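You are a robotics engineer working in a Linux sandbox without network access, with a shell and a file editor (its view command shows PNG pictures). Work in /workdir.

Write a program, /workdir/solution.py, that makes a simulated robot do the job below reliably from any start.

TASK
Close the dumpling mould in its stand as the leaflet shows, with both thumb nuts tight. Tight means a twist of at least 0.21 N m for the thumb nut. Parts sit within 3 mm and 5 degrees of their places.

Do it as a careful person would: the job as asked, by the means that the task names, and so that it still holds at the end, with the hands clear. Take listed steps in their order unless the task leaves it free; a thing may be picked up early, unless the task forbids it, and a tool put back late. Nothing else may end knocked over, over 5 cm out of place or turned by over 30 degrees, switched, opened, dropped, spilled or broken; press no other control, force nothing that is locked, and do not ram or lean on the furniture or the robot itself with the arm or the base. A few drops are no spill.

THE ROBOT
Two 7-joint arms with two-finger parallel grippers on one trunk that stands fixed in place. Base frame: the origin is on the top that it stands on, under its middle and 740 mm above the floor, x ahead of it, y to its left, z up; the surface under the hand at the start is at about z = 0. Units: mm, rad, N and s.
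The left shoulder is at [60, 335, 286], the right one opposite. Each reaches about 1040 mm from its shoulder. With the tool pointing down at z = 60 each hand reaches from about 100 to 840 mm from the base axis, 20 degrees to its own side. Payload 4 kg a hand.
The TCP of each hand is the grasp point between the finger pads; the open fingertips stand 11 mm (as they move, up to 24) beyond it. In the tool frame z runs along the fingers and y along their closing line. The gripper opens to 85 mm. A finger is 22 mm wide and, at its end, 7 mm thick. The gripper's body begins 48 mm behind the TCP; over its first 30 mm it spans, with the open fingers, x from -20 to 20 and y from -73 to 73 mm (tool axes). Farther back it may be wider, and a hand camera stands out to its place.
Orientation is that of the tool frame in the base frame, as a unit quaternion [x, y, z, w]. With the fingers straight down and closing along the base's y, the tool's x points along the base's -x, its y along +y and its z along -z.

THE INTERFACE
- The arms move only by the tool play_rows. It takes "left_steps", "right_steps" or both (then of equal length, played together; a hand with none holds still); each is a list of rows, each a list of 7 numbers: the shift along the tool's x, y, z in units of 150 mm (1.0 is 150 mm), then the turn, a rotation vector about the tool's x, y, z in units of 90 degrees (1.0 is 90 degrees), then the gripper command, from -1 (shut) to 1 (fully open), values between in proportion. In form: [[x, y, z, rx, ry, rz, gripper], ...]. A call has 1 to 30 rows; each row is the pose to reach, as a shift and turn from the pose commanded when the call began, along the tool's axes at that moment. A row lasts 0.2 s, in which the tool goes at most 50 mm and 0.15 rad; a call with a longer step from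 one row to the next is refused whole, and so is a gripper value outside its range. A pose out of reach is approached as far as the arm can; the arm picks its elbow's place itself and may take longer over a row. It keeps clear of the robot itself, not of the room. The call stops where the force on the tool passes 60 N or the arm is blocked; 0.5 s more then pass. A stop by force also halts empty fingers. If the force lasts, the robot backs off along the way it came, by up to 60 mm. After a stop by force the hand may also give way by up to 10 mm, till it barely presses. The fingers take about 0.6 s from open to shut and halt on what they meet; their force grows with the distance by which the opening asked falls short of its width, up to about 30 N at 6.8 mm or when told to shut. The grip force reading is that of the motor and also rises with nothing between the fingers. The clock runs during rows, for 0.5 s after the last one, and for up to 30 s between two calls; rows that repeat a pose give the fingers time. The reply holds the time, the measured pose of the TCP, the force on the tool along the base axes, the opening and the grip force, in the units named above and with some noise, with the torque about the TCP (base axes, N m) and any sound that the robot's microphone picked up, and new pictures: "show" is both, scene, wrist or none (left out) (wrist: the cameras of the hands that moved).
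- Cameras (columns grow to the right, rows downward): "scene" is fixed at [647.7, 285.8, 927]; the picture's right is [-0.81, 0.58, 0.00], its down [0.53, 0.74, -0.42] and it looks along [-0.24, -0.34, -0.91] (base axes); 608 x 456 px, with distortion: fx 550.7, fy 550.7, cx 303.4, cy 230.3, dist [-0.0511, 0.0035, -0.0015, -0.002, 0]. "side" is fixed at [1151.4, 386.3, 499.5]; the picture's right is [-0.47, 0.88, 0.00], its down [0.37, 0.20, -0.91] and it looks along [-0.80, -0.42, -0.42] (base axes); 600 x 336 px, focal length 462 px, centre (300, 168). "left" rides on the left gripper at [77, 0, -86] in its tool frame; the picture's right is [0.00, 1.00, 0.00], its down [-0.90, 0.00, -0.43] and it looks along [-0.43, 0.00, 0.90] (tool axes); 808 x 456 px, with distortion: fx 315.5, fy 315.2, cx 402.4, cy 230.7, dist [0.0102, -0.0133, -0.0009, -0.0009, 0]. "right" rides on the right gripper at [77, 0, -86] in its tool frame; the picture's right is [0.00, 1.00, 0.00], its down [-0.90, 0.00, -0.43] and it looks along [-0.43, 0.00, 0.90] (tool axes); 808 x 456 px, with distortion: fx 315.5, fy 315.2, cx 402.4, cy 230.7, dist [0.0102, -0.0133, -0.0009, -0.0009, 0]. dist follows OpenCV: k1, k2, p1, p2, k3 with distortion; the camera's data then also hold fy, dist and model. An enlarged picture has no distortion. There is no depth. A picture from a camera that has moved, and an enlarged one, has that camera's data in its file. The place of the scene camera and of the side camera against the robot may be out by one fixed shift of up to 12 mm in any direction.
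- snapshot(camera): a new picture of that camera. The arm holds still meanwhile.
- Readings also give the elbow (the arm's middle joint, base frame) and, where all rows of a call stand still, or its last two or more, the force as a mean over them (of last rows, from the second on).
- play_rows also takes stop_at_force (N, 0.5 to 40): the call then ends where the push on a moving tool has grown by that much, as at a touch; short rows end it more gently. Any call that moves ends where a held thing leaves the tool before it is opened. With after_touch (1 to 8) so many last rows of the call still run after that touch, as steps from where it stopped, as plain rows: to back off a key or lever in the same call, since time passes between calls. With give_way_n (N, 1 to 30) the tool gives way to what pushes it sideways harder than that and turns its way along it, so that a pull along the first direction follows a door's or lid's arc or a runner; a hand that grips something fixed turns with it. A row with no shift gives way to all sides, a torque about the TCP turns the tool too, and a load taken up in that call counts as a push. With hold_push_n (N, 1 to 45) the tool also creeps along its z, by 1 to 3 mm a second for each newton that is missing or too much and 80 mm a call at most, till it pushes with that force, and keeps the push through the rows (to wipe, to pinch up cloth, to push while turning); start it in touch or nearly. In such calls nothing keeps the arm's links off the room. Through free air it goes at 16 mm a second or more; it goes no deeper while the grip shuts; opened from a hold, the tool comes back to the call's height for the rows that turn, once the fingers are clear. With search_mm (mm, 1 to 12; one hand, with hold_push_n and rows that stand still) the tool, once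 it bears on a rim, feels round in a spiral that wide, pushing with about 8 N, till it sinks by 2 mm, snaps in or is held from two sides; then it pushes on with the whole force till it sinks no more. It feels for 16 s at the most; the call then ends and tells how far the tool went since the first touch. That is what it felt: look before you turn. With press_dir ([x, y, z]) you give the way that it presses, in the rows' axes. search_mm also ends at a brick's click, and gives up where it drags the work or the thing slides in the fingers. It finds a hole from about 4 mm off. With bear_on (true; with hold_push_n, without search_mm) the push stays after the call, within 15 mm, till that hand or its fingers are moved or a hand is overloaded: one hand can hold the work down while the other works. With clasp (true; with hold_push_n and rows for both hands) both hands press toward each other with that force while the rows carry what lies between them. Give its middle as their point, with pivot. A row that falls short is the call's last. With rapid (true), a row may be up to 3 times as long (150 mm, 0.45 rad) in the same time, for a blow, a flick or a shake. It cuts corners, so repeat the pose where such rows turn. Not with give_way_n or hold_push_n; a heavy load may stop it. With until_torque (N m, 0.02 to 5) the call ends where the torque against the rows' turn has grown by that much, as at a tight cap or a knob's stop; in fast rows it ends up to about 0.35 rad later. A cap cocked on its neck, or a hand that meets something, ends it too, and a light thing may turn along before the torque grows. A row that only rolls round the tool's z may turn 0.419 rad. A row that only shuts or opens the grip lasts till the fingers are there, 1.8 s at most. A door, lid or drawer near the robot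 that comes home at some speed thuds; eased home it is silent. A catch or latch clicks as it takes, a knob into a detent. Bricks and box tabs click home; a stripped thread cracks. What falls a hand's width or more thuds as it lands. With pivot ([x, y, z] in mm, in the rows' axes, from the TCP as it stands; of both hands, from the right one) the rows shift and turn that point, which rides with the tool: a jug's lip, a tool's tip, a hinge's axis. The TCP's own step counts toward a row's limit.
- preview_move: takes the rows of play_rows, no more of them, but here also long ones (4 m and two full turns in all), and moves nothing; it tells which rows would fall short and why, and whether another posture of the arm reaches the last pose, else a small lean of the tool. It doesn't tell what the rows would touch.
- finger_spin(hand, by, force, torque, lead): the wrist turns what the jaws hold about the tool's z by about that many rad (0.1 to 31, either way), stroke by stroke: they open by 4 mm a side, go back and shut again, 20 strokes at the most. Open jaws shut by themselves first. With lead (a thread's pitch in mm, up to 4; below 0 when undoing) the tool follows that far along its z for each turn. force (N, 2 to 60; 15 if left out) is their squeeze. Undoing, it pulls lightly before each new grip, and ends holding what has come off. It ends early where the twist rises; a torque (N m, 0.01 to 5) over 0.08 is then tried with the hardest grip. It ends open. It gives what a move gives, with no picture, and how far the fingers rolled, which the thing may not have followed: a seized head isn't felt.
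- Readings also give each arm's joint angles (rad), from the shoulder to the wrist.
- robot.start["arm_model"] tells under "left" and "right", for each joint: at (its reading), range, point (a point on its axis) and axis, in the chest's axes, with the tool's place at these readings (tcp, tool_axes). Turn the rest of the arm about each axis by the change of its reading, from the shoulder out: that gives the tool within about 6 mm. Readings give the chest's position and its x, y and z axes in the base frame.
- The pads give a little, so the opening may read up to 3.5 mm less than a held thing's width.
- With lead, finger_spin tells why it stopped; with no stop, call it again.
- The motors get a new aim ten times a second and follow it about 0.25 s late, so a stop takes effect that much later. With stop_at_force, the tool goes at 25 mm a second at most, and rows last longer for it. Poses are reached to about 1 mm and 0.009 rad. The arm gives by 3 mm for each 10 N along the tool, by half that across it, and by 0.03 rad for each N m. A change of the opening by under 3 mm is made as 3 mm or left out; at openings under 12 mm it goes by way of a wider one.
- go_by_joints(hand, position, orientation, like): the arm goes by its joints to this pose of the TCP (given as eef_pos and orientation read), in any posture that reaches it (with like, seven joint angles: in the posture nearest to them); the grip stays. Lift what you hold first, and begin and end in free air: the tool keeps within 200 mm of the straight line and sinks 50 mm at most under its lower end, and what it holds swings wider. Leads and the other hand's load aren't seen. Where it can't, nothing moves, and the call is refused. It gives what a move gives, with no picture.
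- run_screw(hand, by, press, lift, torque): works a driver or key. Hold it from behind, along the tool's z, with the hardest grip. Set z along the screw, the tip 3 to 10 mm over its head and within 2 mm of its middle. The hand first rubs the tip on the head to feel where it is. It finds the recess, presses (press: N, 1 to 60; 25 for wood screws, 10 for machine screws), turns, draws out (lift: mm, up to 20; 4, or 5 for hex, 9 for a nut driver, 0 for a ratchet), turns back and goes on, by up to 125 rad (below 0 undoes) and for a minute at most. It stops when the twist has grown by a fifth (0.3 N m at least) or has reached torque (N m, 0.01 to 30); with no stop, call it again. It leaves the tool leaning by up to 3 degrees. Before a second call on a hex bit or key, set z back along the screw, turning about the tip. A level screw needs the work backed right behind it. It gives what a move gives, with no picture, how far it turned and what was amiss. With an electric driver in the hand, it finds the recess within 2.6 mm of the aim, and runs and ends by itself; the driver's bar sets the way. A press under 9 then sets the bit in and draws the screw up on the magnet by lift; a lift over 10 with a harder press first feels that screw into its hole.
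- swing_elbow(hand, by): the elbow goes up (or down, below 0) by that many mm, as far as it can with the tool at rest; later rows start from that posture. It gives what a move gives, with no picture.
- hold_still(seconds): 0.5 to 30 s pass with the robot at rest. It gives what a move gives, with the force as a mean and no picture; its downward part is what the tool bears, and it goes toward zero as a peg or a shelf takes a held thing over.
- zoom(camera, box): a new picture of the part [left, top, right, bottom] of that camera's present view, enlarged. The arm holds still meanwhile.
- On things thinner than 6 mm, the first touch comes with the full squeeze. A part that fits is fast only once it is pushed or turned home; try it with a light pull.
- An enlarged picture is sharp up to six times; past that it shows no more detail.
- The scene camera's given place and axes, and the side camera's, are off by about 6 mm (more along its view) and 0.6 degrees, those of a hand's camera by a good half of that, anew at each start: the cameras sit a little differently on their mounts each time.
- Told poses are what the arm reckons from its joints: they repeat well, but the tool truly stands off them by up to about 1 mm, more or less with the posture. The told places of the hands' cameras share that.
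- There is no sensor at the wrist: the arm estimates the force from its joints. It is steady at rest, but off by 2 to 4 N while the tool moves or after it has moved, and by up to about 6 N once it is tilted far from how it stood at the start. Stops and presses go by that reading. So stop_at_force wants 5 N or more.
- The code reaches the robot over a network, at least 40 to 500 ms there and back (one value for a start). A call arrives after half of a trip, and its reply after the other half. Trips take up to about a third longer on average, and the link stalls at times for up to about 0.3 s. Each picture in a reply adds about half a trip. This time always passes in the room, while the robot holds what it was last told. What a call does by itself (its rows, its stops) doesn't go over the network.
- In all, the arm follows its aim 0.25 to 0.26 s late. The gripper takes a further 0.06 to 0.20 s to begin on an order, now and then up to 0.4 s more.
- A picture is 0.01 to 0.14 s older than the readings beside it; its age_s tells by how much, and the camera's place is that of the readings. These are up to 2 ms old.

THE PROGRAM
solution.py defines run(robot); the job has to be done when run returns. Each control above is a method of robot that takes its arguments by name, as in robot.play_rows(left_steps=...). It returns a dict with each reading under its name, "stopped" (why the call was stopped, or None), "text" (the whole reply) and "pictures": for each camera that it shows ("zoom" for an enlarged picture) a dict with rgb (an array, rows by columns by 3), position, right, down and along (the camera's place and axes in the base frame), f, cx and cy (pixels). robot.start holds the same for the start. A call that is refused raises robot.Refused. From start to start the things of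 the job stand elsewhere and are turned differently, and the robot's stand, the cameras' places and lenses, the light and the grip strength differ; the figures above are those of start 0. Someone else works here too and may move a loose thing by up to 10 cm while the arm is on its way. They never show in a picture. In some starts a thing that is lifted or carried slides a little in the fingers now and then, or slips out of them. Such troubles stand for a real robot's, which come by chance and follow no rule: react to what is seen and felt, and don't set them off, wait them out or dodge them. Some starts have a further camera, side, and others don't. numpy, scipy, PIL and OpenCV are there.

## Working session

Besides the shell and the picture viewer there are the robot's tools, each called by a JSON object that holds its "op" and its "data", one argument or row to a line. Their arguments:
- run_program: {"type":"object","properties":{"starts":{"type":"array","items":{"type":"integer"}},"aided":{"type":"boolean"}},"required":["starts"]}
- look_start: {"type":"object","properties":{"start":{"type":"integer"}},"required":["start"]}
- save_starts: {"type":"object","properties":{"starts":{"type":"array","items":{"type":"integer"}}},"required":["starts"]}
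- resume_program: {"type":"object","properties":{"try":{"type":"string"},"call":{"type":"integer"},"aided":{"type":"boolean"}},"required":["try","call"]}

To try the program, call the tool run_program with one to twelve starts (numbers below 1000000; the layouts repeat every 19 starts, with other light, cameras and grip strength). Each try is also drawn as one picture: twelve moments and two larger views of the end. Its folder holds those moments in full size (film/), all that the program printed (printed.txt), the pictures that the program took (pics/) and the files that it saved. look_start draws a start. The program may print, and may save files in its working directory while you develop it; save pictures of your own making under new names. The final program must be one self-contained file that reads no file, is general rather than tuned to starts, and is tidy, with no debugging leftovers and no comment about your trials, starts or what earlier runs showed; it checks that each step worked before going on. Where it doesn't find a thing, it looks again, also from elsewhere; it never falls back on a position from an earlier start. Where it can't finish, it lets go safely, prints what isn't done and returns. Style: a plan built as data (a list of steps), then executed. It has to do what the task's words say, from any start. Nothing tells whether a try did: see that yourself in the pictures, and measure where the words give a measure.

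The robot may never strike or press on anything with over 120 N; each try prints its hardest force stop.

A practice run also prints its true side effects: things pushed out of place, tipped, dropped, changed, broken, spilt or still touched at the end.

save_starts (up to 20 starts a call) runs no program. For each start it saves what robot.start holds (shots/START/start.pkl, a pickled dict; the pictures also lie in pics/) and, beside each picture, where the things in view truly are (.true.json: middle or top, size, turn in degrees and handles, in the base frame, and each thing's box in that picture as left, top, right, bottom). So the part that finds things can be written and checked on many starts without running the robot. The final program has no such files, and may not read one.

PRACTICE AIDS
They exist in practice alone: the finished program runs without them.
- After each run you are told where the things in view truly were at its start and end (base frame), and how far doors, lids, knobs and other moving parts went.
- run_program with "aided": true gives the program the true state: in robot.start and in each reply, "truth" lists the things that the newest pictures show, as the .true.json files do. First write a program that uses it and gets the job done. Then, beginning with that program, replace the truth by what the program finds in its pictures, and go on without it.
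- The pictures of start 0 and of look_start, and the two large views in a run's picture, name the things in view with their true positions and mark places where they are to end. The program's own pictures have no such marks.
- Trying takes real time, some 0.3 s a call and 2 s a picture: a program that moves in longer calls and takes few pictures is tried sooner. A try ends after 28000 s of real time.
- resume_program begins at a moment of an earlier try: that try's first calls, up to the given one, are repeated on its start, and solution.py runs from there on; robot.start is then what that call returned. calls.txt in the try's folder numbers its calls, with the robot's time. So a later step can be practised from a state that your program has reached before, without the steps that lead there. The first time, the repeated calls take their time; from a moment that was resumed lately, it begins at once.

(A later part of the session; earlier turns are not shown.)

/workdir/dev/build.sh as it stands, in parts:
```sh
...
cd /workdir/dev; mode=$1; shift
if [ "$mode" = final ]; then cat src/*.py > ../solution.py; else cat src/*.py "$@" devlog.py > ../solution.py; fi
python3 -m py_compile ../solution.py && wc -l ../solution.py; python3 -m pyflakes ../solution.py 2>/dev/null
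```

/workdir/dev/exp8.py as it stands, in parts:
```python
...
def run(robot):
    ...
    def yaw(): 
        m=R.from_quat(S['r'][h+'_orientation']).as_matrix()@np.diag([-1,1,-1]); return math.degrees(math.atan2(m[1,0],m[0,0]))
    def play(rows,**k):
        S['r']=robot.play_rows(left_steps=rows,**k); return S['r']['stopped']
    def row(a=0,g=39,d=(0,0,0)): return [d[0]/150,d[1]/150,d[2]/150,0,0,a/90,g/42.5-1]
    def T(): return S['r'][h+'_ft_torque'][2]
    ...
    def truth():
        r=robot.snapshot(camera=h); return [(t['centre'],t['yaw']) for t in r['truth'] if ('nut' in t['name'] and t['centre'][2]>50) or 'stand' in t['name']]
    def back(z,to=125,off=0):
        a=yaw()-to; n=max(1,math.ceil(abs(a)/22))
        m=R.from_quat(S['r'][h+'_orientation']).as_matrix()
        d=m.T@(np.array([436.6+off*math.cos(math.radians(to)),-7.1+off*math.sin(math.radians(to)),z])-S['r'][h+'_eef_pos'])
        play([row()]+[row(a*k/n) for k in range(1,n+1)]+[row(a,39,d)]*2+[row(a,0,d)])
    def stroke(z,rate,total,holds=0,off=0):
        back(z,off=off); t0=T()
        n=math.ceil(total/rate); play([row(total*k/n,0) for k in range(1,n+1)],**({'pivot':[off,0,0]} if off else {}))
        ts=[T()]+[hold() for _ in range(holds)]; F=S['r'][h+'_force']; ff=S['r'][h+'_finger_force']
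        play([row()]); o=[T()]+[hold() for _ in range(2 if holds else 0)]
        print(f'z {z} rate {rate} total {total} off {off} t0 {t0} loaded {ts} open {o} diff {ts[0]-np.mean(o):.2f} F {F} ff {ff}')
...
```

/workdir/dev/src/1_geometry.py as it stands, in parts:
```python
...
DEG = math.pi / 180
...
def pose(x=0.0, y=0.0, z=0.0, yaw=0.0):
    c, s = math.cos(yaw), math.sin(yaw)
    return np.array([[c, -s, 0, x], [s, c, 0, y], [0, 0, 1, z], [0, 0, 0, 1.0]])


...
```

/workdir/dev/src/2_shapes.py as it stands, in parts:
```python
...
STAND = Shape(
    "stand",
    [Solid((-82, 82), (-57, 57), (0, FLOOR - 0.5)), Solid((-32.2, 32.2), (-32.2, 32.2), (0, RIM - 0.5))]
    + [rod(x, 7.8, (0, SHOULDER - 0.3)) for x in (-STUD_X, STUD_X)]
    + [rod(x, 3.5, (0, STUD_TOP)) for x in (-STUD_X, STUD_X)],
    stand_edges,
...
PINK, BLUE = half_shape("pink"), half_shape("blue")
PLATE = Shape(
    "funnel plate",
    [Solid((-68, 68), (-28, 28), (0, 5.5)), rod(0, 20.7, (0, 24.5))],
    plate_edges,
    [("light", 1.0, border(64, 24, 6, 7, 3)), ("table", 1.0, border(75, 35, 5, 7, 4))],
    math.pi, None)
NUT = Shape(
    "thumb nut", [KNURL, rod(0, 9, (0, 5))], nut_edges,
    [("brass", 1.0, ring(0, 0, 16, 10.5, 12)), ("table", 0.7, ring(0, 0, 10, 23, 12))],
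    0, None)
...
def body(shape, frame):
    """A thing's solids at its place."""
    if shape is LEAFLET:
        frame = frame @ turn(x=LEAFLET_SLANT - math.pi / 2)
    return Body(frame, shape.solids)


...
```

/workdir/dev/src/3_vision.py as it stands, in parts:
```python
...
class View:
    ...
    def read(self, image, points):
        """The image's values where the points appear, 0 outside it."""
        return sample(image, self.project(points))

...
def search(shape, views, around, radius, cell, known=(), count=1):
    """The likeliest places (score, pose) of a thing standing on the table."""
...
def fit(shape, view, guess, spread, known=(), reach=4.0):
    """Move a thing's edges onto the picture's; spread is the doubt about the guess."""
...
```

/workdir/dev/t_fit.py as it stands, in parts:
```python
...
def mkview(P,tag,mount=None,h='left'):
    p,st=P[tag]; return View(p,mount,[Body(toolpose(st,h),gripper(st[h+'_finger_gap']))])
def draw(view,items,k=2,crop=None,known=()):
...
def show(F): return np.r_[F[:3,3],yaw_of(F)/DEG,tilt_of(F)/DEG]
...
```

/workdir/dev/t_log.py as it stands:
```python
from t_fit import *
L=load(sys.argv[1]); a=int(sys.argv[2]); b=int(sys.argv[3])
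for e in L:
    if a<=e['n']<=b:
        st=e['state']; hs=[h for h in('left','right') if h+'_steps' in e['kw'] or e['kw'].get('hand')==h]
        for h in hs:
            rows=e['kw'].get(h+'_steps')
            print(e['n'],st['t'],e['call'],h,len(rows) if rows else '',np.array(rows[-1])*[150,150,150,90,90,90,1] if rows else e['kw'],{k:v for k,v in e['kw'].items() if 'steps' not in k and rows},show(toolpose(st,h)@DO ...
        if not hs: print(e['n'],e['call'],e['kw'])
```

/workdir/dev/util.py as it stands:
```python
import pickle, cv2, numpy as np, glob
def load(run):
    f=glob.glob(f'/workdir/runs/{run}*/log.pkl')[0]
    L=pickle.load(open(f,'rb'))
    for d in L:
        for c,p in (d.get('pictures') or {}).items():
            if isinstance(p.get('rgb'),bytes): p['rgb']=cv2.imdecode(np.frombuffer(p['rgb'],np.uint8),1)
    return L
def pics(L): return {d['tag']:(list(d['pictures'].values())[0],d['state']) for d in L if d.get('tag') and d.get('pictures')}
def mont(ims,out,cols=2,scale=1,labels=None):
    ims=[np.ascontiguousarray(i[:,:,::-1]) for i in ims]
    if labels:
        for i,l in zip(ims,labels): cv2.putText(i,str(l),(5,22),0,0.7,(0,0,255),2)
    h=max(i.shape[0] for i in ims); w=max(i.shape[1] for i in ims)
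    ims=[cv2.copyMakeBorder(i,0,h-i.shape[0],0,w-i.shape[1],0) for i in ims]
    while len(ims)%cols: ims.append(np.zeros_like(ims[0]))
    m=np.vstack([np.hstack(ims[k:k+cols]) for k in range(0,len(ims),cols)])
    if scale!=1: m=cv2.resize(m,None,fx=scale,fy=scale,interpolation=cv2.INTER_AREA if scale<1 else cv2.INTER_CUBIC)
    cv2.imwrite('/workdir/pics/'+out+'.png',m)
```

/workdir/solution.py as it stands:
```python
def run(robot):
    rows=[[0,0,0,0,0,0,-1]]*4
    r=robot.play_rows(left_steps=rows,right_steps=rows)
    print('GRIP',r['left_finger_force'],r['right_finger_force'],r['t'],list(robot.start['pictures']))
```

{"op": "run_program", "data": {
  "starts": [0,1,2,3,4,5,6,7,8,9,10,11],
  "aided": true
}}

```text
start 0: the program ran to its end; ended at 2 s after 1 calls; force stops 0; side effects: none; picture: runs/017_start0/film.png
truly, at the start (base frame, mm): mould stand middle [545.0, 20.0, 41.0], turned 73.0 degrees; pink mould half middle [711.0, 18.0, 26.0], turned 73.0 degrees; blue mould half middle [402.0, 8.0, 26.0], turned -103.0 degrees; funnel plate middle [613.0, -150.0, 16.0], turned 179.0 degrees; thumb nut middle [355.0, -93.0, 9.0], turned -91.0 degrees; thumb nut middle [318.0, -29.0, 9.0], turned 61.0 degrees; leaflet middle [444.0, -324.0, 133.0], turned -176.0 degrees
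truly, at the end (base frame, mm): mould stand middle [545.0, 20.0, 41.0], turned 73.0 degrees; pink mould half middle [711.0, 18.0, 26.0], turned 73.0 degrees; blue mould half middle [402.0, 8.0, 26.0], turned -103.0 degrees; funnel plate middle [613.0, -150.0, 16.0], turned 179.0 degrees; thumb nut middle [355.0, -93.0, 9.0], turned -91.0 degrees; thumb nut middle [318.0, -29.0, 9.0], turned 61.0 degrees; leaflet middle [444.0, -324.0, 133.0], turned -176.0 degrees
GRIP 24.4 23.8 2.0 ['scene', 'right', 'left', 'side']

start 1: the program ran to its end; ended at 2 s after 1 calls; force stops 0; side effects: none; picture: runs/017_start1/film.png
truly, at the start (base frame, mm): mould stand middle [278.0, 51.0, 41.0], turned -109.0 degrees; pink mould half middle [247.0, 301.0, 26.0], turned -153.0 degrees; blue mould half middle [384.0, 194.0, 26.0], turned -72.0 degrees; funnel plate middle [345.0, 446.0, 16.0], turned 82.0 degrees; thumb nut middle [265.0, -204.0, 9.0], turned 109.0 degrees; thumb nut middle [456.0, 65.0, 9.0], turned 79.0 degrees; leaflet middle [627.0, 182.0, 133.0], turned -92.0 degrees
truly, at the end (base frame, mm): mould stand middle [278.0, 51.0, 41.0], turned -109.0 degrees; pink mould half middle [247.0, 301.0, 26.0], turned -153.0 degrees; blue mould half middle [384.0, 194.0, 26.0], turned -72.0 degrees; funnel plate middle [345.0, 446.0, 16.0], turned 82.0 degrees; thumb nut middle [265.0, -204.0, 9.0], turned 109.0 degrees; thumb nut middle [456.0, 65.0, 9.0], turned 79.0 degrees; leaflet middle [627.0, 182.0, 133.0], turned -92.0 degrees
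GRIP 30.8 34.2 2.0 ['scene', 'right', 'left', 'side']

start 2: the program ran to its end; ended at 2 s after 1 calls; force stops 0; side effects: none; picture: runs/017_start2/film.png
truly, at the start (base frame, mm): mould stand middle [272.0, 78.0, 41.0], turned 156.0 degrees; pink mould half middle [374.0, 215.0, 26.0], turned -143.0 degrees; blue mould half middle [460.0, -106.0, 26.0], turned 53.0 degrees; funnel plate middle [444.0, 397.0, 16.0], turned -167.0 degrees; thumb nut middle [468.0, 106.0, 9.0], turned -77.0 degrees; thumb nut middle [533.0, 36.0, 9.0], turned -175.0 degrees; leaflet middle [678.0, 132.0, 133.0], turned -92.0 degrees
truly, at the end (base frame, mm): mould stand middle [272.0, 78.0, 41.0], turned 156.0 degrees; pink mould half middle [374.0, 215.0, 26.0], turned -143.0 degrees; blue mould half middle [460.0, -106.0, 26.0], turned 53.0 degrees; funnel plate middle [444.0, 397.0, 16.0], turned -167.0 degrees; thumb nut middle [468.0, 106.0, 9.0], turned -77.0 degrees; thumb nut middle [533.0, 36.0, 9.0], turned -175.0 degrees; leaflet middle [678.0, 132.0, 133.0], turned -92.0 degrees
GRIP 33.4 33.8 2.0 ['scene', 'right', 'left', 'side']

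start 3: the program ran to its end; ended at 2 s after 1 calls; force stops 0; side effects: none; picture: runs/017_start3/film.png
truly, at the start (base frame, mm): mould stand middle [460.0, 40.0, 41.0], turned -147.0 degrees; pink mould half middle [630.0, 107.0, 26.0], turned 120.0 degrees; blue mould half middle [224.0, -7.0, 26.0], turned 23.0 degrees; funnel plate middle [672.0, -104.0, 16.0], turned 26.0 degrees; thumb nut middle [279.0, -67.0, 9.0], turned -90.0 degrees; thumb nut middle [305.0, -186.0, 9.0], turned -116.0 degrees; leaflet middle [435.0, -339.0, 133.0], turned -179.0 degrees
truly, at the end (base frame, mm): mould stand middle [460.0, 40.0, 41.0], turned -147.0 degrees; pink mould half middle [630.0, 107.0, 26.0], turned 120.0 degrees; blue mould half middle [224.0, -7.0, 26.0], turned 23.0 degrees; funnel plate middle [672.0, -104.0, 16.0], turned 26.0 degrees; thumb nut middle [279.0, -67.0, 9.0], turned -90.0 degrees; thumb nut middle [305.0, -186.0, 9.0], turned -116.0 degrees; leaflet middle [435.0, -339.0, 133.0], turned -179.0 degrees
GRIP 31.3 32.0 2.1 ['scene', 'right', 'left', 'side']

start 4: the program ran to its end; ended at 2 s after 1 calls; force stops 0; side effects: none; picture: runs/017_start4/film.png
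truly, at the start (base frame, mm): mould stand middle [515.0, 155.0, 41.0], turned 139.0 degrees; pink mould half middle [683.0, 20.0, 26.0], turned 117.0 degrees; blue mould half middle [444.0, -143.0, 26.0], turned -153.0 degrees; funnel plate middle [844.0, -68.0, 16.0], turned -123.0 degrees; thumb nut middle [519.0, -168.0, 9.0], turned -90.0 degrees; thumb nut middle [522.0, -120.0, 9.0], turned 0.0 degrees; leaflet middle [593.0, -321.0, 133.0], turned -177.0 degrees
truly, at the end (base frame, mm): mould stand middle [515.0, 155.0, 41.0], turned 139.0 degrees; pink mould half middle [683.0, 20.0, 26.0], turned 117.0 degrees; blue mould half middle [444.0, -143.0, 26.0], turned -153.0 degrees; funnel plate middle [844.0, -68.0, 16.0], turned -123.0 degrees; thumb nut middle [519.0, -168.0, 9.0], turned -90.0 degrees; thumb nut middle [522.0, -120.0, 9.0], turned 0.0 degrees; leaflet middle [593.0, -321.0, 133.0], turned -177.0 degrees
GRIP 29.8 27.1 2.0 ['scene', 'right', 'left', 'side']

start 5: the program ran to its end; ended at 2 s after 1 calls; force stops 0; side effects: none; picture: runs/017_start5/film.png
truly, at the start (base frame, mm): mould stand middle [519.0, 105.0, 41.0], turned 27.0 degrees; pink mould half middle [723.0, 104.0, 26.0], turned 73.0 degrees; blue mould half middle [315.0, 63.0, 26.0], turned -158.0 degrees; funnel plate middle [758.0, -100.0, 16.0], turned -40.0 degrees; thumb nut middle [529.0, -51.0, 9.0], turned -129.0 degrees; thumb nut middle [256.0, -30.0, 9.0], turned 134.0 degrees; leaflet middle [421.0, -280.0, 133.0], turned 177.0 degrees
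truly, at the end (base frame, mm): mould stand middle [519.0, 105.0, 41.0], turned 27.0 degrees; pink mould half middle [723.0, 104.0, 26.0], turned 73.0 degrees; blue mould half middle [315.0, 63.0, 26.0], turned -158.0 degrees; funnel plate middle [758.0, -100.0, 16.0], turned -40.0 degrees; thumb nut middle [529.0, -51.0, 9.0], turned -129.0 degrees; thumb nut middle [256.0, -30.0, 9.0], turned 134.0 degrees; leaflet middle [421.0, -280.0, 133.0], turned 177.0 degrees
GRIP 28.8 28.5 2.0 ['scene', 'right', 'left', 'side']

start 6: the program ran to its end; ended at 2 s after 1 calls; force stops 0; side effects: none; picture: runs/017_start6/film.png
truly, at the start (base frame, mm): mould stand middle [365.0, -50.0, 41.0], turned 129.0 degrees; pink mould half middle [160.0, -61.0, 26.0], turned -90.0 degrees; blue mould half middle [560.0, 38.0, 26.0], turned 118.0 degrees; funnel plate middle [173.0, 107.0, 16.0], turned 121.0 degrees; thumb nut middle [586.0, -71.0, 9.0], turned 63.0 degrees; thumb nut middle [681.0, 36.0, 9.0], turned -4.0 degrees; leaflet middle [414.0, 334.0, 133.0], turned -1.0 degrees
truly, at the end (base frame, mm): mould stand middle [365.0, -50.0, 41.0], turned 129.0 degrees; pink mould half middle [160.0, -61.0, 26.0], turned -90.0 degrees; blue mould half middle [560.0, 38.0, 26.0], turned 118.0 degrees; funnel plate middle [173.0, 107.0, 16.0], turned 121.0 degrees; thumb nut middle [586.0, -71.0, 9.0], turned 63.0 degrees; thumb nut middle [681.0, 36.0, 9.0], turned -4.0 degrees; leaflet middle [414.0, 334.0, 133.0], turned -1.0 degrees
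GRIP 31.2 31.2 2.2 ['scene', 'right', 'left', 'side']

start 7: the program ran to its end; ended at 2 s after 1 calls; force stops 0; side effects: none; picture: runs/017_start7/film.png
truly, at the start (base frame, mm): mould stand middle [357.0, 66.0, 41.0], turned 76.0 degrees; pink mould half middle [273.0, 244.0, 26.0], turned 179.0 degrees; blue mould half middle [388.0, -97.0, 26.0], turned -132.0 degrees; funnel plate middle [501.0, 304.0, 16.0], turned -95.0 degrees; thumb nut middle [500.0, -63.0, 9.0], turned -89.0 degrees; thumb nut middle [517.0, -138.0, 9.0], turned 173.0 degrees; leaflet middle [673.0, 112.0, 133.0], turned -83.0 degrees
truly, at the end (base frame, mm): mould stand middle [357.0, 66.0, 41.0], turned 76.0 degrees; pink mould half middle [273.0, 244.0, 26.0], turned 179.0 degrees; blue mould half middle [388.0, -97.0, 26.0], turned -132.0 degrees; funnel plate middle [501.0, 304.0, 16.0], turned -95.0 degrees; thumb nut middle [500.0, -63.0, 9.0], turned -89.0 degrees; thumb nut middle [517.0, -138.0, 9.0], turned 173.0 degrees; leaflet middle [673.0, 112.0, 133.0], turned -83.0 degrees
GRIP 23.7 23.2 1.9 ['scene', 'right', 'left', 'side']

start 8: the program ran to its end; ended at 2 s after 1 calls; force stops 0; side effects: none; picture: runs/017_start8/film.png
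truly, at the start (base frame, mm): mould stand middle [491.0, 95.0, 41.0], turned -89.0 degrees; pink mould half middle [646.0, -63.0, 26.0], turned 94.0 degrees; blue mould half middle [239.0, -40.0, 26.0], turned 96.0 degrees; funnel plate middle [521.0, -132.0, 16.0], turned 162.0 degrees; thumb nut middle [180.0, 22.0, 9.0], turned -90.0 degrees; thumb nut middle [221.0, -167.0, 9.0], turned 26.0 degrees; leaflet middle [475.0, -314.0, 133.0], turned 178.0 degrees
truly, at the end (base frame, mm): mould stand middle [491.0, 95.0, 41.0], turned -89.0 degrees; pink mould half middle [646.0, -63.0, 26.0], turned 94.0 degrees; blue mould half middle [239.0, -40.0, 26.0], turned 96.0 degrees; funnel plate middle [521.0, -132.0, 16.0], turned 162.0 degrees; thumb nut middle [180.0, 22.0, 9.0], turned -90.0 degrees; thumb nut middle [221.0, -167.0, 9.0], turned 26.0 degrees; leaflet middle [475.0, -314.0, 133.0], turned 178.0 degrees
GRIP 34.3 33.5 2.2 ['scene', 'right', 'left', 'side']

start 9: the program ran to its end; ended at 2 s after 1 calls; force stops 0; side effects: none; picture: runs/017_start9/film.png
truly, at the start (base frame, mm): mould stand middle [271.0, 81.0, 41.0], turned 164.0 degrees; pink mould half middle [302.0, 207.0, 26.0], turned -164.0 degrees; blue mould half middle [489.0, -151.0, 26.0], turned 31.0 degrees; funnel plate middle [496.0, 289.0, 16.0], turned 84.0 degrees; thumb nut middle [428.0, 185.0, 9.0], turned -170.0 degrees; thumb nut middle [443.0, -38.0, 9.0], turned 107.0 degrees; leaflet middle [667.0, -11.0, 133.0], turned -90.0 degrees
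truly, at the end (base frame, mm): mould stand middle [271.0, 81.0, 41.0], turned 164.0 degrees; pink mould half middle [302.0, 207.0, 26.0], turned -164.0 degrees; blue mould half middle [489.0, -151.0, 26.0], turned 31.0 degrees; funnel plate middle [496.0, 289.0, 16.0], turned 84.0 degrees; thumb nut middle [428.0, 185.0, 9.0], turned -170.0 degrees; thumb nut middle [443.0, -38.0, 9.0], turned 107.0 degrees; leaflet middle [667.0, -11.0, 133.0], turned -90.0 degrees
GRIP 29.9 29.0 2.2 ['scene', 'right', 'left', 'side']

start 10: the program ran to its end; ended at 2 s after 1 calls; force stops 0; side effects: none; picture: runs/017_start10/film.png
truly, at the start (base frame, mm): mould stand middle [428.0, 92.0, 41.0], turned -29.0 degrees; pink mould half middle [592.0, 106.0, 26.0], turned 81.0 degrees; blue mould half middle [431.0, -102.0, 26.0], turned -47.0 degrees; funnel plate middle [787.0, 100.0, 16.0], turned -84.0 degrees; thumb nut middle [457.0, -32.0, 9.0], turned 179.0 degrees; thumb nut middle [232.0, 41.0, 9.0], turned 138.0 degrees; leaflet middle [511.0, -261.0, 133.0], turned 178.0 degrees
truly, at the end (base frame, mm): mould stand middle [428.0, 92.0, 41.0], turned -29.0 degrees; pink mould half middle [592.0, 106.0, 26.0], turned 81.0 degrees; blue mould half middle [431.0, -102.0, 26.0], turned -47.0 degrees; funnel plate middle [787.0, 100.0, 16.0], turned -84.0 degrees; thumb nut middle [457.0, -32.0, 9.0], turned 179.0 degrees; thumb nut middle [232.0, 41.0, 9.0], turned 138.0 degrees; leaflet middle [511.0, -261.0, 133.0], turned 178.0 degrees
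GRIP 21.0 20.9 2.0 ['scene', 'right', 'left', 'side']

start 11: the program ran to its end; ended at 2 s after 1 calls; force stops 0; side effects: none; picture: runs/017_start11/film.png
truly, at the start (base frame, mm): mould stand middle [390.0, 139.0, 41.0], turned 166.0 degrees; pink mould half middle [575.0, 70.0, 26.0], turned 105.0 degrees; blue mould half middle [511.0, -88.0, 26.0], turned 76.0 degrees; funnel plate middle [681.0, -78.0, 16.0], turned 150.0 degrees; thumb nut middle [282.0, -94.0, 9.0], turned -68.0 degrees; thumb nut middle [372.0, -115.0, 9.0], turned -54.0 degrees; leaflet middle [432.0, -275.0, 133.0], turned -174.0 degrees
truly, at the end (base frame, mm): mould stand middle [390.0, 139.0, 41.0], turned 166.0 degrees; pink mould half middle [575.0, 70.0, 26.0], turned 105.0 degrees; blue mould half middle [511.0, -88.0, 26.0], turned 76.0 degrees; funnel plate middle [681.0, -78.0, 16.0], turned 150.0 degrees; thumb nut middle [282.0, -94.0, 9.0], turned -68.0 degrees; thumb nut middle [372.0, -115.0, 9.0], turned -54.0 degrees; leaflet middle [432.0, -275.0, 133.0], turned -174.0 degrees
GRIP 22.1 22.0 2.0 ['scene', 'right', 'left', 'side']
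```

```bash
cd /workdir/dev; python3 - <<'EOF'
s=open('exp8.py').read()
s=s[:s.index('    def stroke(')]
s=s.replace("def back(z,to=125,off=0):","def back(z,to=125,off=0,g=0):").replace("[row(a,0,d)])","[row(a,g,d)]*2)")
s+='''    def nut(): return truth()[1][1]
    def go(total,rate,g):
        n=math.ceil(abs(total)/rate); play([row(total*k/n,g) for k in range(1,n+1)])
        t=T(); ff=S['r'][h+'_finger_force']; y=nut(); print(f'   go {total} g {g} ff {ff} T {t} tool {yaw():.1f} nut {y}'); return y
    def free(tag):
        print(tag); y=nut()
        for k in range(6):
            back(102,60)
            for j in range(8):
                y1=go(-10,2.5,0)
                if abs(y1-y)>6: go(-10,2.5,0); return
                y=y1
    free('reverse from the tight state')
    print('weak forward, short'); back(102,150,g=28.5)
    for k in range(14): go(3,3,28.5)
    free('reverse')
    print('weak forward, long'); back(102,150,g=28.5)
    for k in range(3): go(30,1,28.5)
    back(102,150,g=28.5)
    for k in range(3): go(30,1,28.5)
    free('reverse')
'''
open('exp9.py','w').write(s); open('../solution.py','w').write(s)
EOF
```

```text
(no output)
```

{"op": "resume_program", "data": {
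  "try": "013_start16",
  "call": 248,
  "aided": true
}}

```text
start 16: the program ran to its end; ended at 446 s after 94 calls; force stops 0; side effects: mm nut1 is still touched; picture: runs/018_start16/film.png
truly, at the start (base frame, mm): mould stand middle [426.0, 44.0, 41.0], turned 102.0 degrees; pink mould half middle [406.0, 225.0, 26.0], turned -173.0 degrees; blue mould half middle [406.0, -126.0, 26.0], turned -26.0 degrees; funnel plate middle [449.0, 370.0, 16.0], turned 4.0 degrees; thumb nut middle [227.0, 68.0, 9.0], turned -22.0 degrees; thumb nut middle [285.0, 79.0, 9.0], turned 94.0 degrees; leaflet middle [663.0, 114.0, 133.0], turned -94.0 degrees
truly, at the end (base frame, mm): mould stand middle [426.0, 44.0, 41.0], turned 102.0 degrees; pink mould half middle [428.0, 32.0, 40.0], turned 102.0 degrees; blue mould half middle [423.0, 56.0, 40.0], turned -78.0 degrees; funnel plate middle [426.0, 44.0, 82.0], turned 101.0 degrees; thumb nut middle [227.0, 68.0, 9.0], turned -22.0 degrees; thumb nut middle [437.0, -7.0, 81.0], turned 138.0 degrees; leaflet middle [663.0, 114.0, 133.0], turned -94.0 degrees
reverse from the tight state
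   go -10 g 0 ff 42.1 T -0.38 tool 69.5 nut 112.0
   go -10 g 0 ff 41.9 T -0.74 tool 79.4 nut 112.0
   go -10 g 0 ff 41.5 T -0.38 tool 89.8 nut 113.0
   go -10 g 0 ff 41.2 T -0.49 tool 99.6 nut 113.0
   go -10 g 0 ff 41.6 T -0.18 tool 109.8 nut 117.0
   go -10 g 0 ff 41.7 T -0.22 tool 120.3 nut 127.0
   go -10 g 0 ff 41.6 T -0.09 tool 130.3 nut 137.0
weak forward, short
   go 3 g 28.5 ff 40.1 T -0.01 tool 147.2 nut 134.0
   go 3 g 28.5 ff 40.1 T -0.06 tool 144.3 nut 131.0
   go 3 g 28.5 ff 40.5 T 0.04 tool 141.3 nut 128.0
   go 3 g 28.5 ff 40.2 T 0.19 tool 138.3 nut 126.0
   go 3 g 28.5 ff 40.1 T -0.02 tool 135.4 nut 123.0
   go 3 g 28.5 ff 40.7 T 0.26 tool 132.5 nut 120.0
   go 3 g 28.5 ff 40.9 T 0.41 tool 129.4 nut 119.0
   go 3 g 28.5 ff 41.1 T 0.26 tool 126.4 nut 117.0
   go 3 g 28.5 ff 41.2 T 0.21 tool 123.5 nut 117.0
   go 3 g 28.5 ff 41.7 T 0.36 tool 120.7 nut 116.0
   go 3 g 28.5 ff 21.6 T 0.04 tool 117.0 nut 115.0
   go 3 g 28.5 ff 21.2 T 0.2 tool 114.3 nut 115.0
   go 3 g 28.5 ff 21.0 T 0.06 tool 111.2 nut 115.0
   go 3 g 28.5 ff 21.1 T 0.01 tool 108.3 nut 115.0
reverse
   go -10 g 0 ff 41.9 T -0.36 tool 69.0 nut 118.0
   go -10 g 0 ff 42.1 T -0.26 tool 79.7 nut 129.0
   go -10 g 0 ff 41.8 T -0.09 tool 89.4 nut 138.0
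weak forward, long
   go 30 g 28.5 ff 41.5 T 0.31 tool 121.0 nut 116.0
   go 30 g 28.5 ff 40.6 T 0.39 tool 91.0 nut 114.0
   go 30 g 28.5 ff 41.2 T 0.26 tool 60.8 nut 112.0
   go 30 g 28.5 ff 41.5 T 0.29 tool 120.3 nut 112.0
   go 30 g 28.5 ff 41.7 T 0.38 tool 90.0 nut 110.0
   go 30 g 28.5 ff 41.1 T 0.05 tool 59.9 nut 109.0
reverse
   go -10 g 0 ff 41.9 T -0.44 tool 68.9 nut 109.0
   go -10 g 0 ff 42.1 T -0.33 tool 78.8 nut 110.0
   go -10 g 0 ff 41.3 T -0.38 tool 88.9 nut 110.0
   go -10 g 0 ff 41.6 T -0.27 tool 98.8 nut 111.0
   go -10 g 0 ff 41.5 T -0.34 tool 108.8 nut 111.0
   go -10 g 0 ff 41.4 T -0.17 tool 118.9 nut 112.0
   go -10 g 0 ff 41.4 T -0.44 tool 128.9 nut 112.0
   go -10 g 0 ff 41.8 T -0.71 tool 138.8 nut 113.0
   go -10 g 0 ff 42.0 T -0.53 tool 70.1 nut 113.0
   go -10 g 0 ff 41.8 T -0.5 tool 80.2 nut 118.0
   go -10 g 0 ff 41.0 T -0.28 tool 90.8 nut 128.0
   go -10 g 0 ff 41.5 T -0.14 tool 100.4 nut 138.0
```

```bash
cd /workdir; cat runs/018*/printed.txt | cut -c1-260
```

```text
reverse from the tight state
   go -10 g 0 ff 42.1 T -0.38 tool 69.5 nut 112.0
   go -10 g 0 ff 41.9 T -0.74 tool 79.4 nut 112.0
   go -10 g 0 ff 41.5 T -0.38 tool 89.8 nut 113.0
   go -10 g 0 ff 41.2 T -0.49 tool 99.6 nut 113.0
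   go -10 g 0 ff 41.6 T -0.18 tool 109.8 nut 117.0
   go -10 g 0 ff 41.7 T -0.22 tool 120.3 nut 127.0
   go -10 g 0 ff 41.6 T -0.09 tool 130.3 nut 137.0
weak forward, short
   go 3 g 28.5 ff 40.1 T -0.01 tool 147.2 nut 134.0
   go 3 g 28.5 ff 40.1 T -0.06 tool 144.3 nut 131.0
   go 3 g 28.5 ff 40.5 T 0.04 tool 141.3 nut 128.0
   go 3 g 28.5 ff 40.2 T 0.19 tool 138.3 nut 126.0
   go 3 g 28.5 ff 40.1 T -0.02 tool 135.4 nut 123.0
   go 3 g 28.5 ff 40.7 T 0.26 tool 132.5 nut 120.0
   go 3 g 28.5 ff 40.9 T 0.41 tool 129.4 nut 119.0
   go 3 g 28.5 ff 41.1 T 0.26 tool 126.4 nut 117.0
   go 3 g 28.5 ff 41.2 T 0.21 tool 123.5 nut 117.0
   go 3 g 28.5 ff 41.7 T 0.36 tool 120.7 nut 116.0
   go 3 g 28.5 ff 21.6 T 0.04 tool 117.0 nut 115.0
   go 3 g 28.5 ff 21.2 T 0.2 tool 114.3 nut 115.0
   go 3 g 28.5 ff 21.0 T 0.06 tool 111.2 nut 115.0
   go 3 g 28.5 ff 21.1 T 0.01 tool 108.3 nut 115.0
reverse
   go -10 g 0 ff 41.9 T -0.36 tool 69.0 nut 118.0
   go -10 g 0 ff 42.1 T -0.26 tool 79.7 nut 129.0
   go -10 g 0 ff 41.8 T -0.09 tool 89.4 nut 138.0
weak forward, long
   go 30 g 28.5 ff 41.5 T 0.31 tool 121.0 nut 116.0
   go 30 g 28.5 ff 40.6 T 0.39 tool 91.0 nut 114.0
   go 30 g 28.5 ff 41.2 T 0.26 tool 60.8 nut 112.0
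   go 30 g 28.5 ff 41.5 T 0.29 tool 120.3 nut 112.0
   go 30 g 28.5 ff 41.7 T 0.38 tool 90.0 nut 110.0
   go 30 g 28.5 ff 41.1 T 0.05 tool 59.9 nut 109.0
reverse
   go -10 g 0 ff 41.9 T -0.44 tool 68.9 nut 109.0
   go -10 g 0 ff 42.1 T -0.33 tool 78.8 nut 110.0
   go -10 g 0 ff 41.3 T -0.38 tool 88.9 nut 110.0
   go -10 g 0 ff 41.6 T -0.27 tool 98.8 nut 111.0
   go -10 g 0 ff 41.5 T -0.34 tool 108.8 nut 111.0
   go -10 g 0 ff 41.4 T -0.17 tool 118.9 nut 112.0
   go -10 g 0 ff 41.4 T -0.44 tool 128.9 nut 112.0
   go -10 g 0 ff 41.8 T -0.71 tool 138.8 nut 113.0
   go -10 g 0 ff 42.0 T -0.53 tool 70.1 nut 113.0
   go -10 g 0 ff 41.8 T -0.5 tool 80.2 nut 118.0
   go -10 g 0 ff 41.0 T -0.28 tool 90.8 nut 128.0
   go -10 g 0 ff 41.5 T -0.14 tool 100.4 nut 138.0
```

```bash
cd /workdir; cut -c1-240 runs/015_start3/trace.txt; echo; cut -c1-240 runs/015_start2/trace.txt | grep -B8 -A12 "Could not"; cd dev; python3 t_log.py 015_start3 17 26
```

```text
  [0 t0] find_leaflet() -> None [ 444.   -244.      0.   -179.27    0.  ]
  [2 t4] travel(left) -> None at [299.4  519.9  380.6   63.91   0.32] q7 2.70 gap 85.1
  [3 t8] travel(right) -> None at [ 300.5  -520.4   379.8   -64.27    0.23] q7 2.70 gap 85.1
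  [4 t8] survey() -> None [465.   30.    0.   32.4   0. ]((pink half, [640.   95.    0.  122.4   0. ]), (blue half, [220.  -25.    0.   50.4   0. ]), (funnel plate, [ 680.   -120.      0.     25.71    0.  ]), (thumb nut, [286. -80.   0.   0
  [7 t15] travel(left) -> None at [465.5   30.5  144.7   63.85   0.23] q7 1.05 gap 85.1
  [8 t15] sight_stand(_) -> Fit([ 466.93   36.38   -3.58 -147.52    0.15] q0.87 n287) 
  [9 t18] travel(left) -> None at [467.3   36.4  145.5  143.89   0.  ] q7 -0.12 gap 85.1
  [10 t18] sight_stand(_) -> Fit([ 465.05   45.15   -3.62 -147.58    0.32] q0.88 n291) 
  [11 t22] travel(left) -> None at [ 464.7    45.6   144.9  -136.1     0.34] q7 -1.29 gap 85.1
  [12 t22] sight_stand(_) -> Fit([ 456.02   44.82   -3.27 -147.58    0.16] q0.87 n290) 
  [12 t22] calibrate(left) -> None [ 6.06  2.03 -3.04] [0.09 0.23 0.01] [ 460.7    39.58   -0.04 -147.47    0.  ]
  [13 t26] travel(left) -> None at [640.1   95.   145.2  -57.74   0.11] q7 -2.30 gap 85.1
  [14 t26] refresh(_, [640.  95.]) -> ((pink half, [630.18 105.67   0.06 119.86   0.02]), (funnel plate, [ 670.73 -102.59   -0.01   25.4     0.01])) 
  [14 t26] inspect(pink half, [640.   95.    0.  122.4   0. ]) -> [630.18 105.67   0.06 119.86   0.02] 
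  [14 t26] choose_grasp(pink half, [630.18 105.67   0.06 119.86   0.02]) -> (left, Grasp([ 0.  0. 40.  0.  0.] w52 m18 c0.0), True) 
  [16 t34] travel(left) -> None at [630.3  106.4   78.4  120.25   0.23] q7 0.54 gap 70.4
  [19 t38] feel([630.36 105.63  39.99 119.63   0.02]) -> True err [ 0.24 -0.03 -0.59] F [1.4, 0.4, 0.9]
  [22 t42] pick(left, pink half, [630.18 105.67   0.06 119.86   0.02], Grasp([ 0.  0. 40.  0.  0.] w52 m18 c0.0)) -> None at [630.6  105.3   64.8  119.74   0.26] q7 0.55 gap 52.0
      [23] STOPPED stopped in row 13 (left hand): the held thing left the tool; the commanded pose is now the measured one
  [23 t45] travel(left) !! the pink half slipped out of the fingers
Could not put the pink half in the stand: the pink half slipped out of the fingers.
  [23 t45] recover() -> None 
  [24 t48] travel(left) -> None at [299.3  520.6  379.7  -99.82   0.11] q7 -0.75 gap 0.0
  [25 t48] survey() -> None [ 460.7    39.58   -0.04 -147.47    0.  ]((pink half, [535.   55.    0.  172.8   0. ]), (blue half, [220.  -25.    0.   50.4   0. ]), (funnel plate, [ 680.   -120.      0.     25.71    0.  ]), (thumb nut, [286. -
  [27 t54] travel(left) -> None at [535.2   54.3  144.5  172.66   0.16] q7 -0.38 gap 0.0
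  [28 t54] refresh(_, [535.  55.]) -> () 
  [28 t54] inspect(pink half, [535.   55.    0.  172.8   0. ]) -> None 
Could not put the pink half in the stand: the pink half can't be found.
  [28 t54] recover() -> None 
  [30 t61] travel(left) -> None at [ 299.2   520.    380.2  -119.07    0.11] q7 -0.41 gap 0.0
  [31 t61] survey() -> None [ 460.7    39.58   -0.04 -147.47    0.  ]((pink half, [535.   55.    0.  172.8   0. ]), (blue half, [220.  -25.    0.   50.4   0. ]), (funnel plate, [ 680.   -120.      0.     25.71    0.  ]), (thumb nut, [286. -
  [32 t65] travel(left) -> None at [535.8   55.2  144.8  172.89   0.23] q7 -0.38 gap 0.0
  [33 t65] refresh(_, [535.  55.]) -> ((funnel plate, [ 671.87 -103.55    0.01   25.62    0.  ])) 
  [33 t65] inspect(pink half, [535.   55.    0.  172.8   0. ]) -> None 
Could not put the pink half in the stand: the pink half can't be found.
  [33 t65] recover() -> None 
  [34 t70] travel(left) -> None at [ 299.4   519.9   380.2  -119.33    0.26] q7 -0.41 gap 0.0
  [35 t70] survey() -> None [ 460.7    39.58   -0.04 -147.47    0.  ]((pink half, [535.   55.    0.  172.8   0. ]), (blue half, [220.  -25.    0.   50.4   0. ]), (funnel plate, [ 680.   -120.      0.     25.71    0.  ]), (thumb nut, [286. -
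  [36 t75] travel(left) -> None at [535.4   55.   144.2  173.     0.26] q7 -0.38 gap 0.0
  [37 t75] refresh(_, [535.  55.]) -> ((funnel plate, [ 672.33 -103.45    0.     25.6     0.  ])) 
  [37 t75] inspect(pink half, [535.   55.    0.  172.8   0. ]) -> None 
Could not put the pink half in the stand: the pink half can't be found.
  [37 t75] recover() -> None 
  [38 t80] travel(left) -> None at [ 299.4   520.2   380.4  -119.07    0.32] q7 -0.41 gap 0.0
Not done: put the pink half in the stand.
Not done: slide the blue half down beside it.
Not done: lay the funnel plate on.
Not done: start the first thumb nut.
Not done: start the second thumb nut.
Not done: tighten the first thumb nut.
Not done: tighten the second thumb nut.

  [87 t120] feel([467.32 105.88  29.98  60.     0.  ]) -> True err [-0.32 -0.28 -0.68] F [-0.6, -0.9, 1.4]
  [90 t123] pick(left, thumb nut, [467.45 106.08  -0.01   0.     0.  ], Grasp([ 0.  0. 30. 60.  0.] w30 m18 c0.0)) -> None at [467.3  105.1   55.2   60.     0.34] q7 2.11 gap 29.9
  [91 t126] travel(left) -> None at [320.1   58.2  145.3   31.32   0.62] q7 2.15 gap 29.9
  [92 t126] sight_load(left, _) -> Body([320.17  58.58 114.07 -28.77   1.24]) hold [-0.52  0.09 31.23] [ -0.08   0.66 -60.1 ]
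  [92 t126] sight_stand(_, (Body([320.17  58.58 114.07 -28.77   1.24]))) -> Fit([271.62  78.03   0.02 156.39   0.  ] q0.65 n70) 
  [94 t127] sight_load(left, _) -> Body([319.16  57.91  87.01 -28.63   0.13]) hold [-0.4   0.47 31.49] [ -0.04   0.69 -60.1 ]
  [94 t127] sight_stand(_, (Body([319.16  57.91  87.01 -28.63   0.13]))) !! the stand is not where it was
  [94 t127] insert(left, thumb nut by the pink half, [  0.    0.    0.  174.9   0. ]) !! the stand is not where it was
Could not start the first thumb nut: the stand is not where it was.
  [96 t131] travel(left) -> None at [419.7   59.2   61.8   31.32   0.77] q7 2.38 gap 29.9
  [97 t131] sight_load(left, _) -> Body([420.13  59.42  30.22 -28.77   0.4 ]) hold [-0.16  0.25 31.58] [ -0.22   0.63 -60.1 ]
  [99 t134] feel([419.74  59.48  30.08  31.4    0.64]) -> True err [ 0.26 -0.18  0.52] F [-0.5, -0.5, 1.3]
  [101 t136] put_down(left) -> None 
  [101 t136] recover() -> None 
  [102 t137] travel(left) -> None at [420.2   59.1  144.8   31.43   0.23] q7 2.30 gap 39.6
  [103 t137] refresh(_, [420.08  59.9 ]) -> ((thumb nut, [420.05  59.68  -0.01   0.     0.  ]), (thumb nut, [531.64  36.4   -0.     0.     0.  ])) 
  [103 t137] inspect(thumb nut, [420.08  59.9    0.   -28.7    0.  ]) -> [420.05  59.68  -0.01   0.     0.  ] 
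  [103 t137] choose_grasp(thumb nut by the pink half, [420.05  59.68  -0.01   0.     0.  ]) -> (left, Grasp([  0.   0.  30. 120.   0.] w30 m18 c0.0), True) 
  [104 t144] travel(left) -> None at [419.8   60.3   68.   120.     0.11] q7 1.10 gap 48.4
  [107 t147] feel([420.71  59.26  29.97 120.01   0.  ]) -> True err [-0.41  0.14 -0.17] F [-0.7, -0.9, 1.3]
  [110 t150] pick(left, thumb nut, [420.05  59.68  -0.01   0.     0.  ], Grasp([  0.   0.  30. 120.   0.] w30 m18 c0.0)) -> None at [420.7   58.7   55.5  120.     0.26] q7 1.12 gap 29.9
17 snapshot {'camera': 'left'}
18 35.4 play_rows left 2 [ 0.31  0.02  0.18 -0.07  0.04  0.37  0.65] {} [630.4  106.2   78.7  119.74   0.23] F [0.6, 1.3, -0.5] Tz -0.27 gap 70.4 [ 0.27  0.94 -0.22  1.14  0.21  1.08  0.55] 
19 37.9 play_rows left 9 [ 0.19  0.16 38.25 -0.07  0.03  0.04  0.65] {'stop_at_force': 9} [630.6  105.6   39.4  119.74   0.23] F [1.4, 0.4, 0.9] Tz -0.14 gap 70.4 [ 0.28  0.99 -0.21  1.16  0.22  1.    0.54] 
20 snapshot {'camera': 'left'}
21 40.0 play_rows left 1 [ 0.  0.  0.  0.  0.  0. -1.] {} [630.3  105.3   39.7  119.74   0.26] F [2.5, 0.2, 0.5] Tz -0.05 gap 52.0 [ 0.27  1.   -0.22  1.16  0.21  1.01  0.55] 
22 41.5 play_rows left 4 [ -0.01  -0.   -25.     0.    -0.    -0.    -1.  ] {} [630.6  105.3   64.8  119.74   0.26] F [-0.1, 0.7, -2.6] Tz -0.19 gap 52.0 [ 0.27  0.96 -0.22  1.14  0.21  1.06  0.55] 
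23 44.7 play_rows left 16 [-27.16 168.97 -79.83  -0.26   0.19 -92.97  -1.  ] {} [ 507.8    59.9   145.6  -168.86    0.41] F [2.0, 1.2, -0.1] Tz -0.12 gap 1.2 [ 0.58  0.65  0.06  1.48 -0.05  1.01 -0.7 ] stopped in row 13 (left hand): the held thing left the tool; the commanded pose is now the measured one
24 48.5 play_rows left 15 [-114.22 -490.07 -237.91    0.44    0.05  -69.09   -1.  ] {} [299.3  520.6  379.7  -99.82   0.11] F [2.0, 0.5, -1.3] Tz -0.06 gap 0.0 [-0.02 -0.04  0.63  1.66  0.02  1.52 -0.75] 
25 snapshot {'camera': 'scene'}
26 53.3 play_rows left 16 [-418.31  311.03  234.98    0.      0.04   87.41   -1.  ] {} [535.2   54.   144.   172.55   0.11] F [0.9, 0.9, -0.9] Tz -0.15 gap 0.0 [ 0.55  0.71  0.04  1.36 -0.02  1.07 -0.38] 
```

View /workdir/runs/015_start3/film.png

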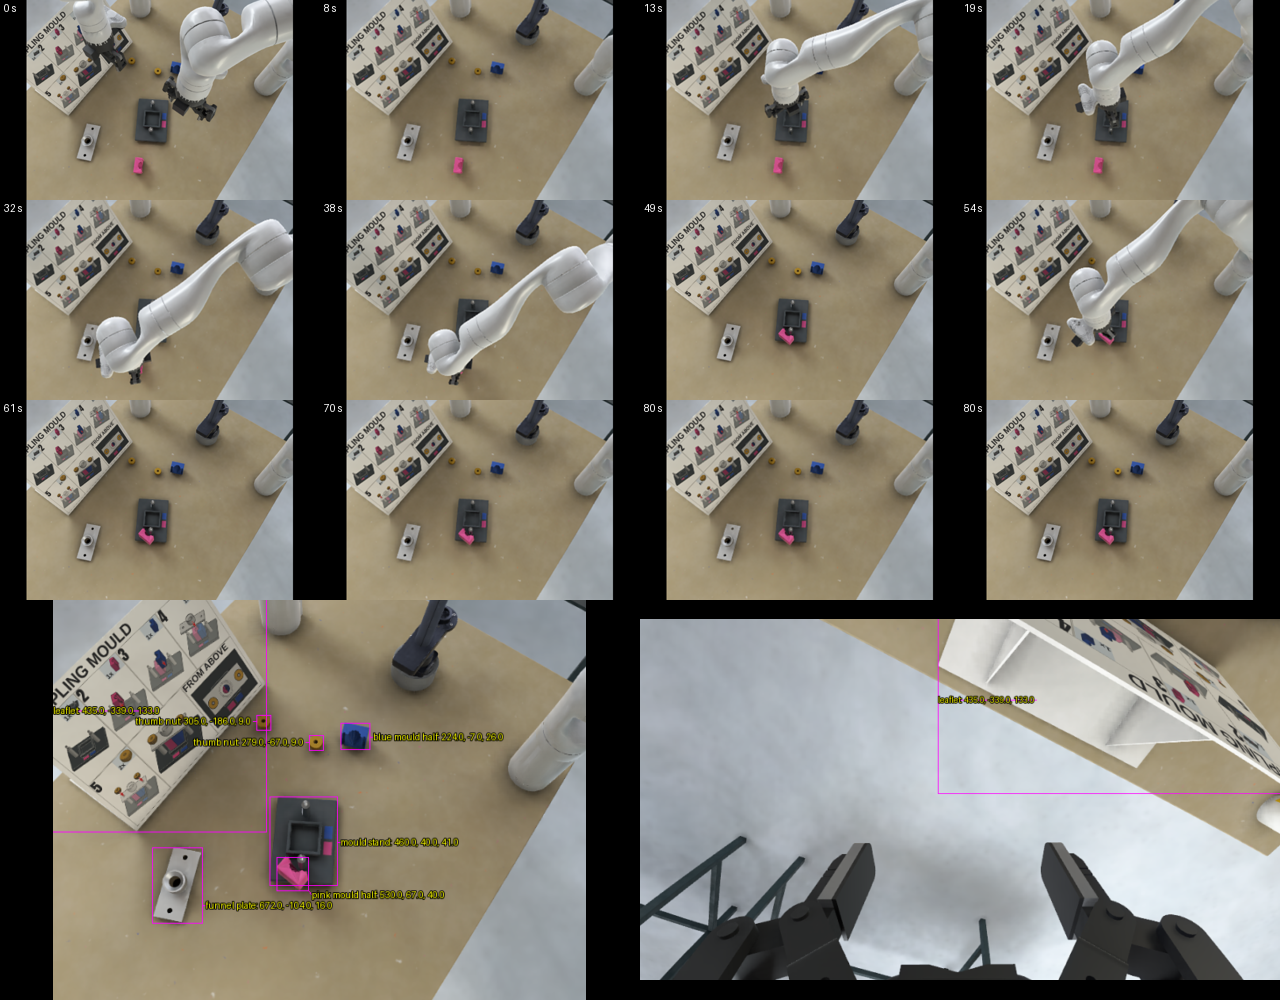

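```bash
cd /workdir/dev; cat > t_v.py <<'EOF'
from t_fit import *
P=pics(load('015_start2'))
import re
m=re.search(r'calibrate\(left\) -> None \[(.*?)\] \[(.*?)\] \[(.*?)\]',open('/workdir/runs/015_start2/trace.txt').read())
mount=np.r_[np.array(m[1].split(),float),np.array(m[2].split(),float)*DEG]
S=pose(271.62,78.03,0,156.39*DEG)
ims=[]
for t,z in ((92,114),(94,87)):
    v=mkview(P,t,mount)
    known=[body(PINK,S@pose(-13.3,0,14)),body(BLUE,S@pose(13,0,14)),body(PLATE,S@pose(0,0,66)),body(NUT,S@pose(-52,0,z))]
    f=fit(STAND,v,S,(6,6,.3,.002,.002,.2),known); print(show(f.frame),f.quality,f.count)
    ims.append(draw(v,[(STAND,f)],2,(900,800),known))
mont(ims,'a',2)
EOF
python3 t_v.py
```

```text
[271.61  78.01   0.02 156.39   0.  ] 0.6764705882352942 69
[271.33  78.38  -0.02 156.39   0.01] 0.7032967032967034 64
```

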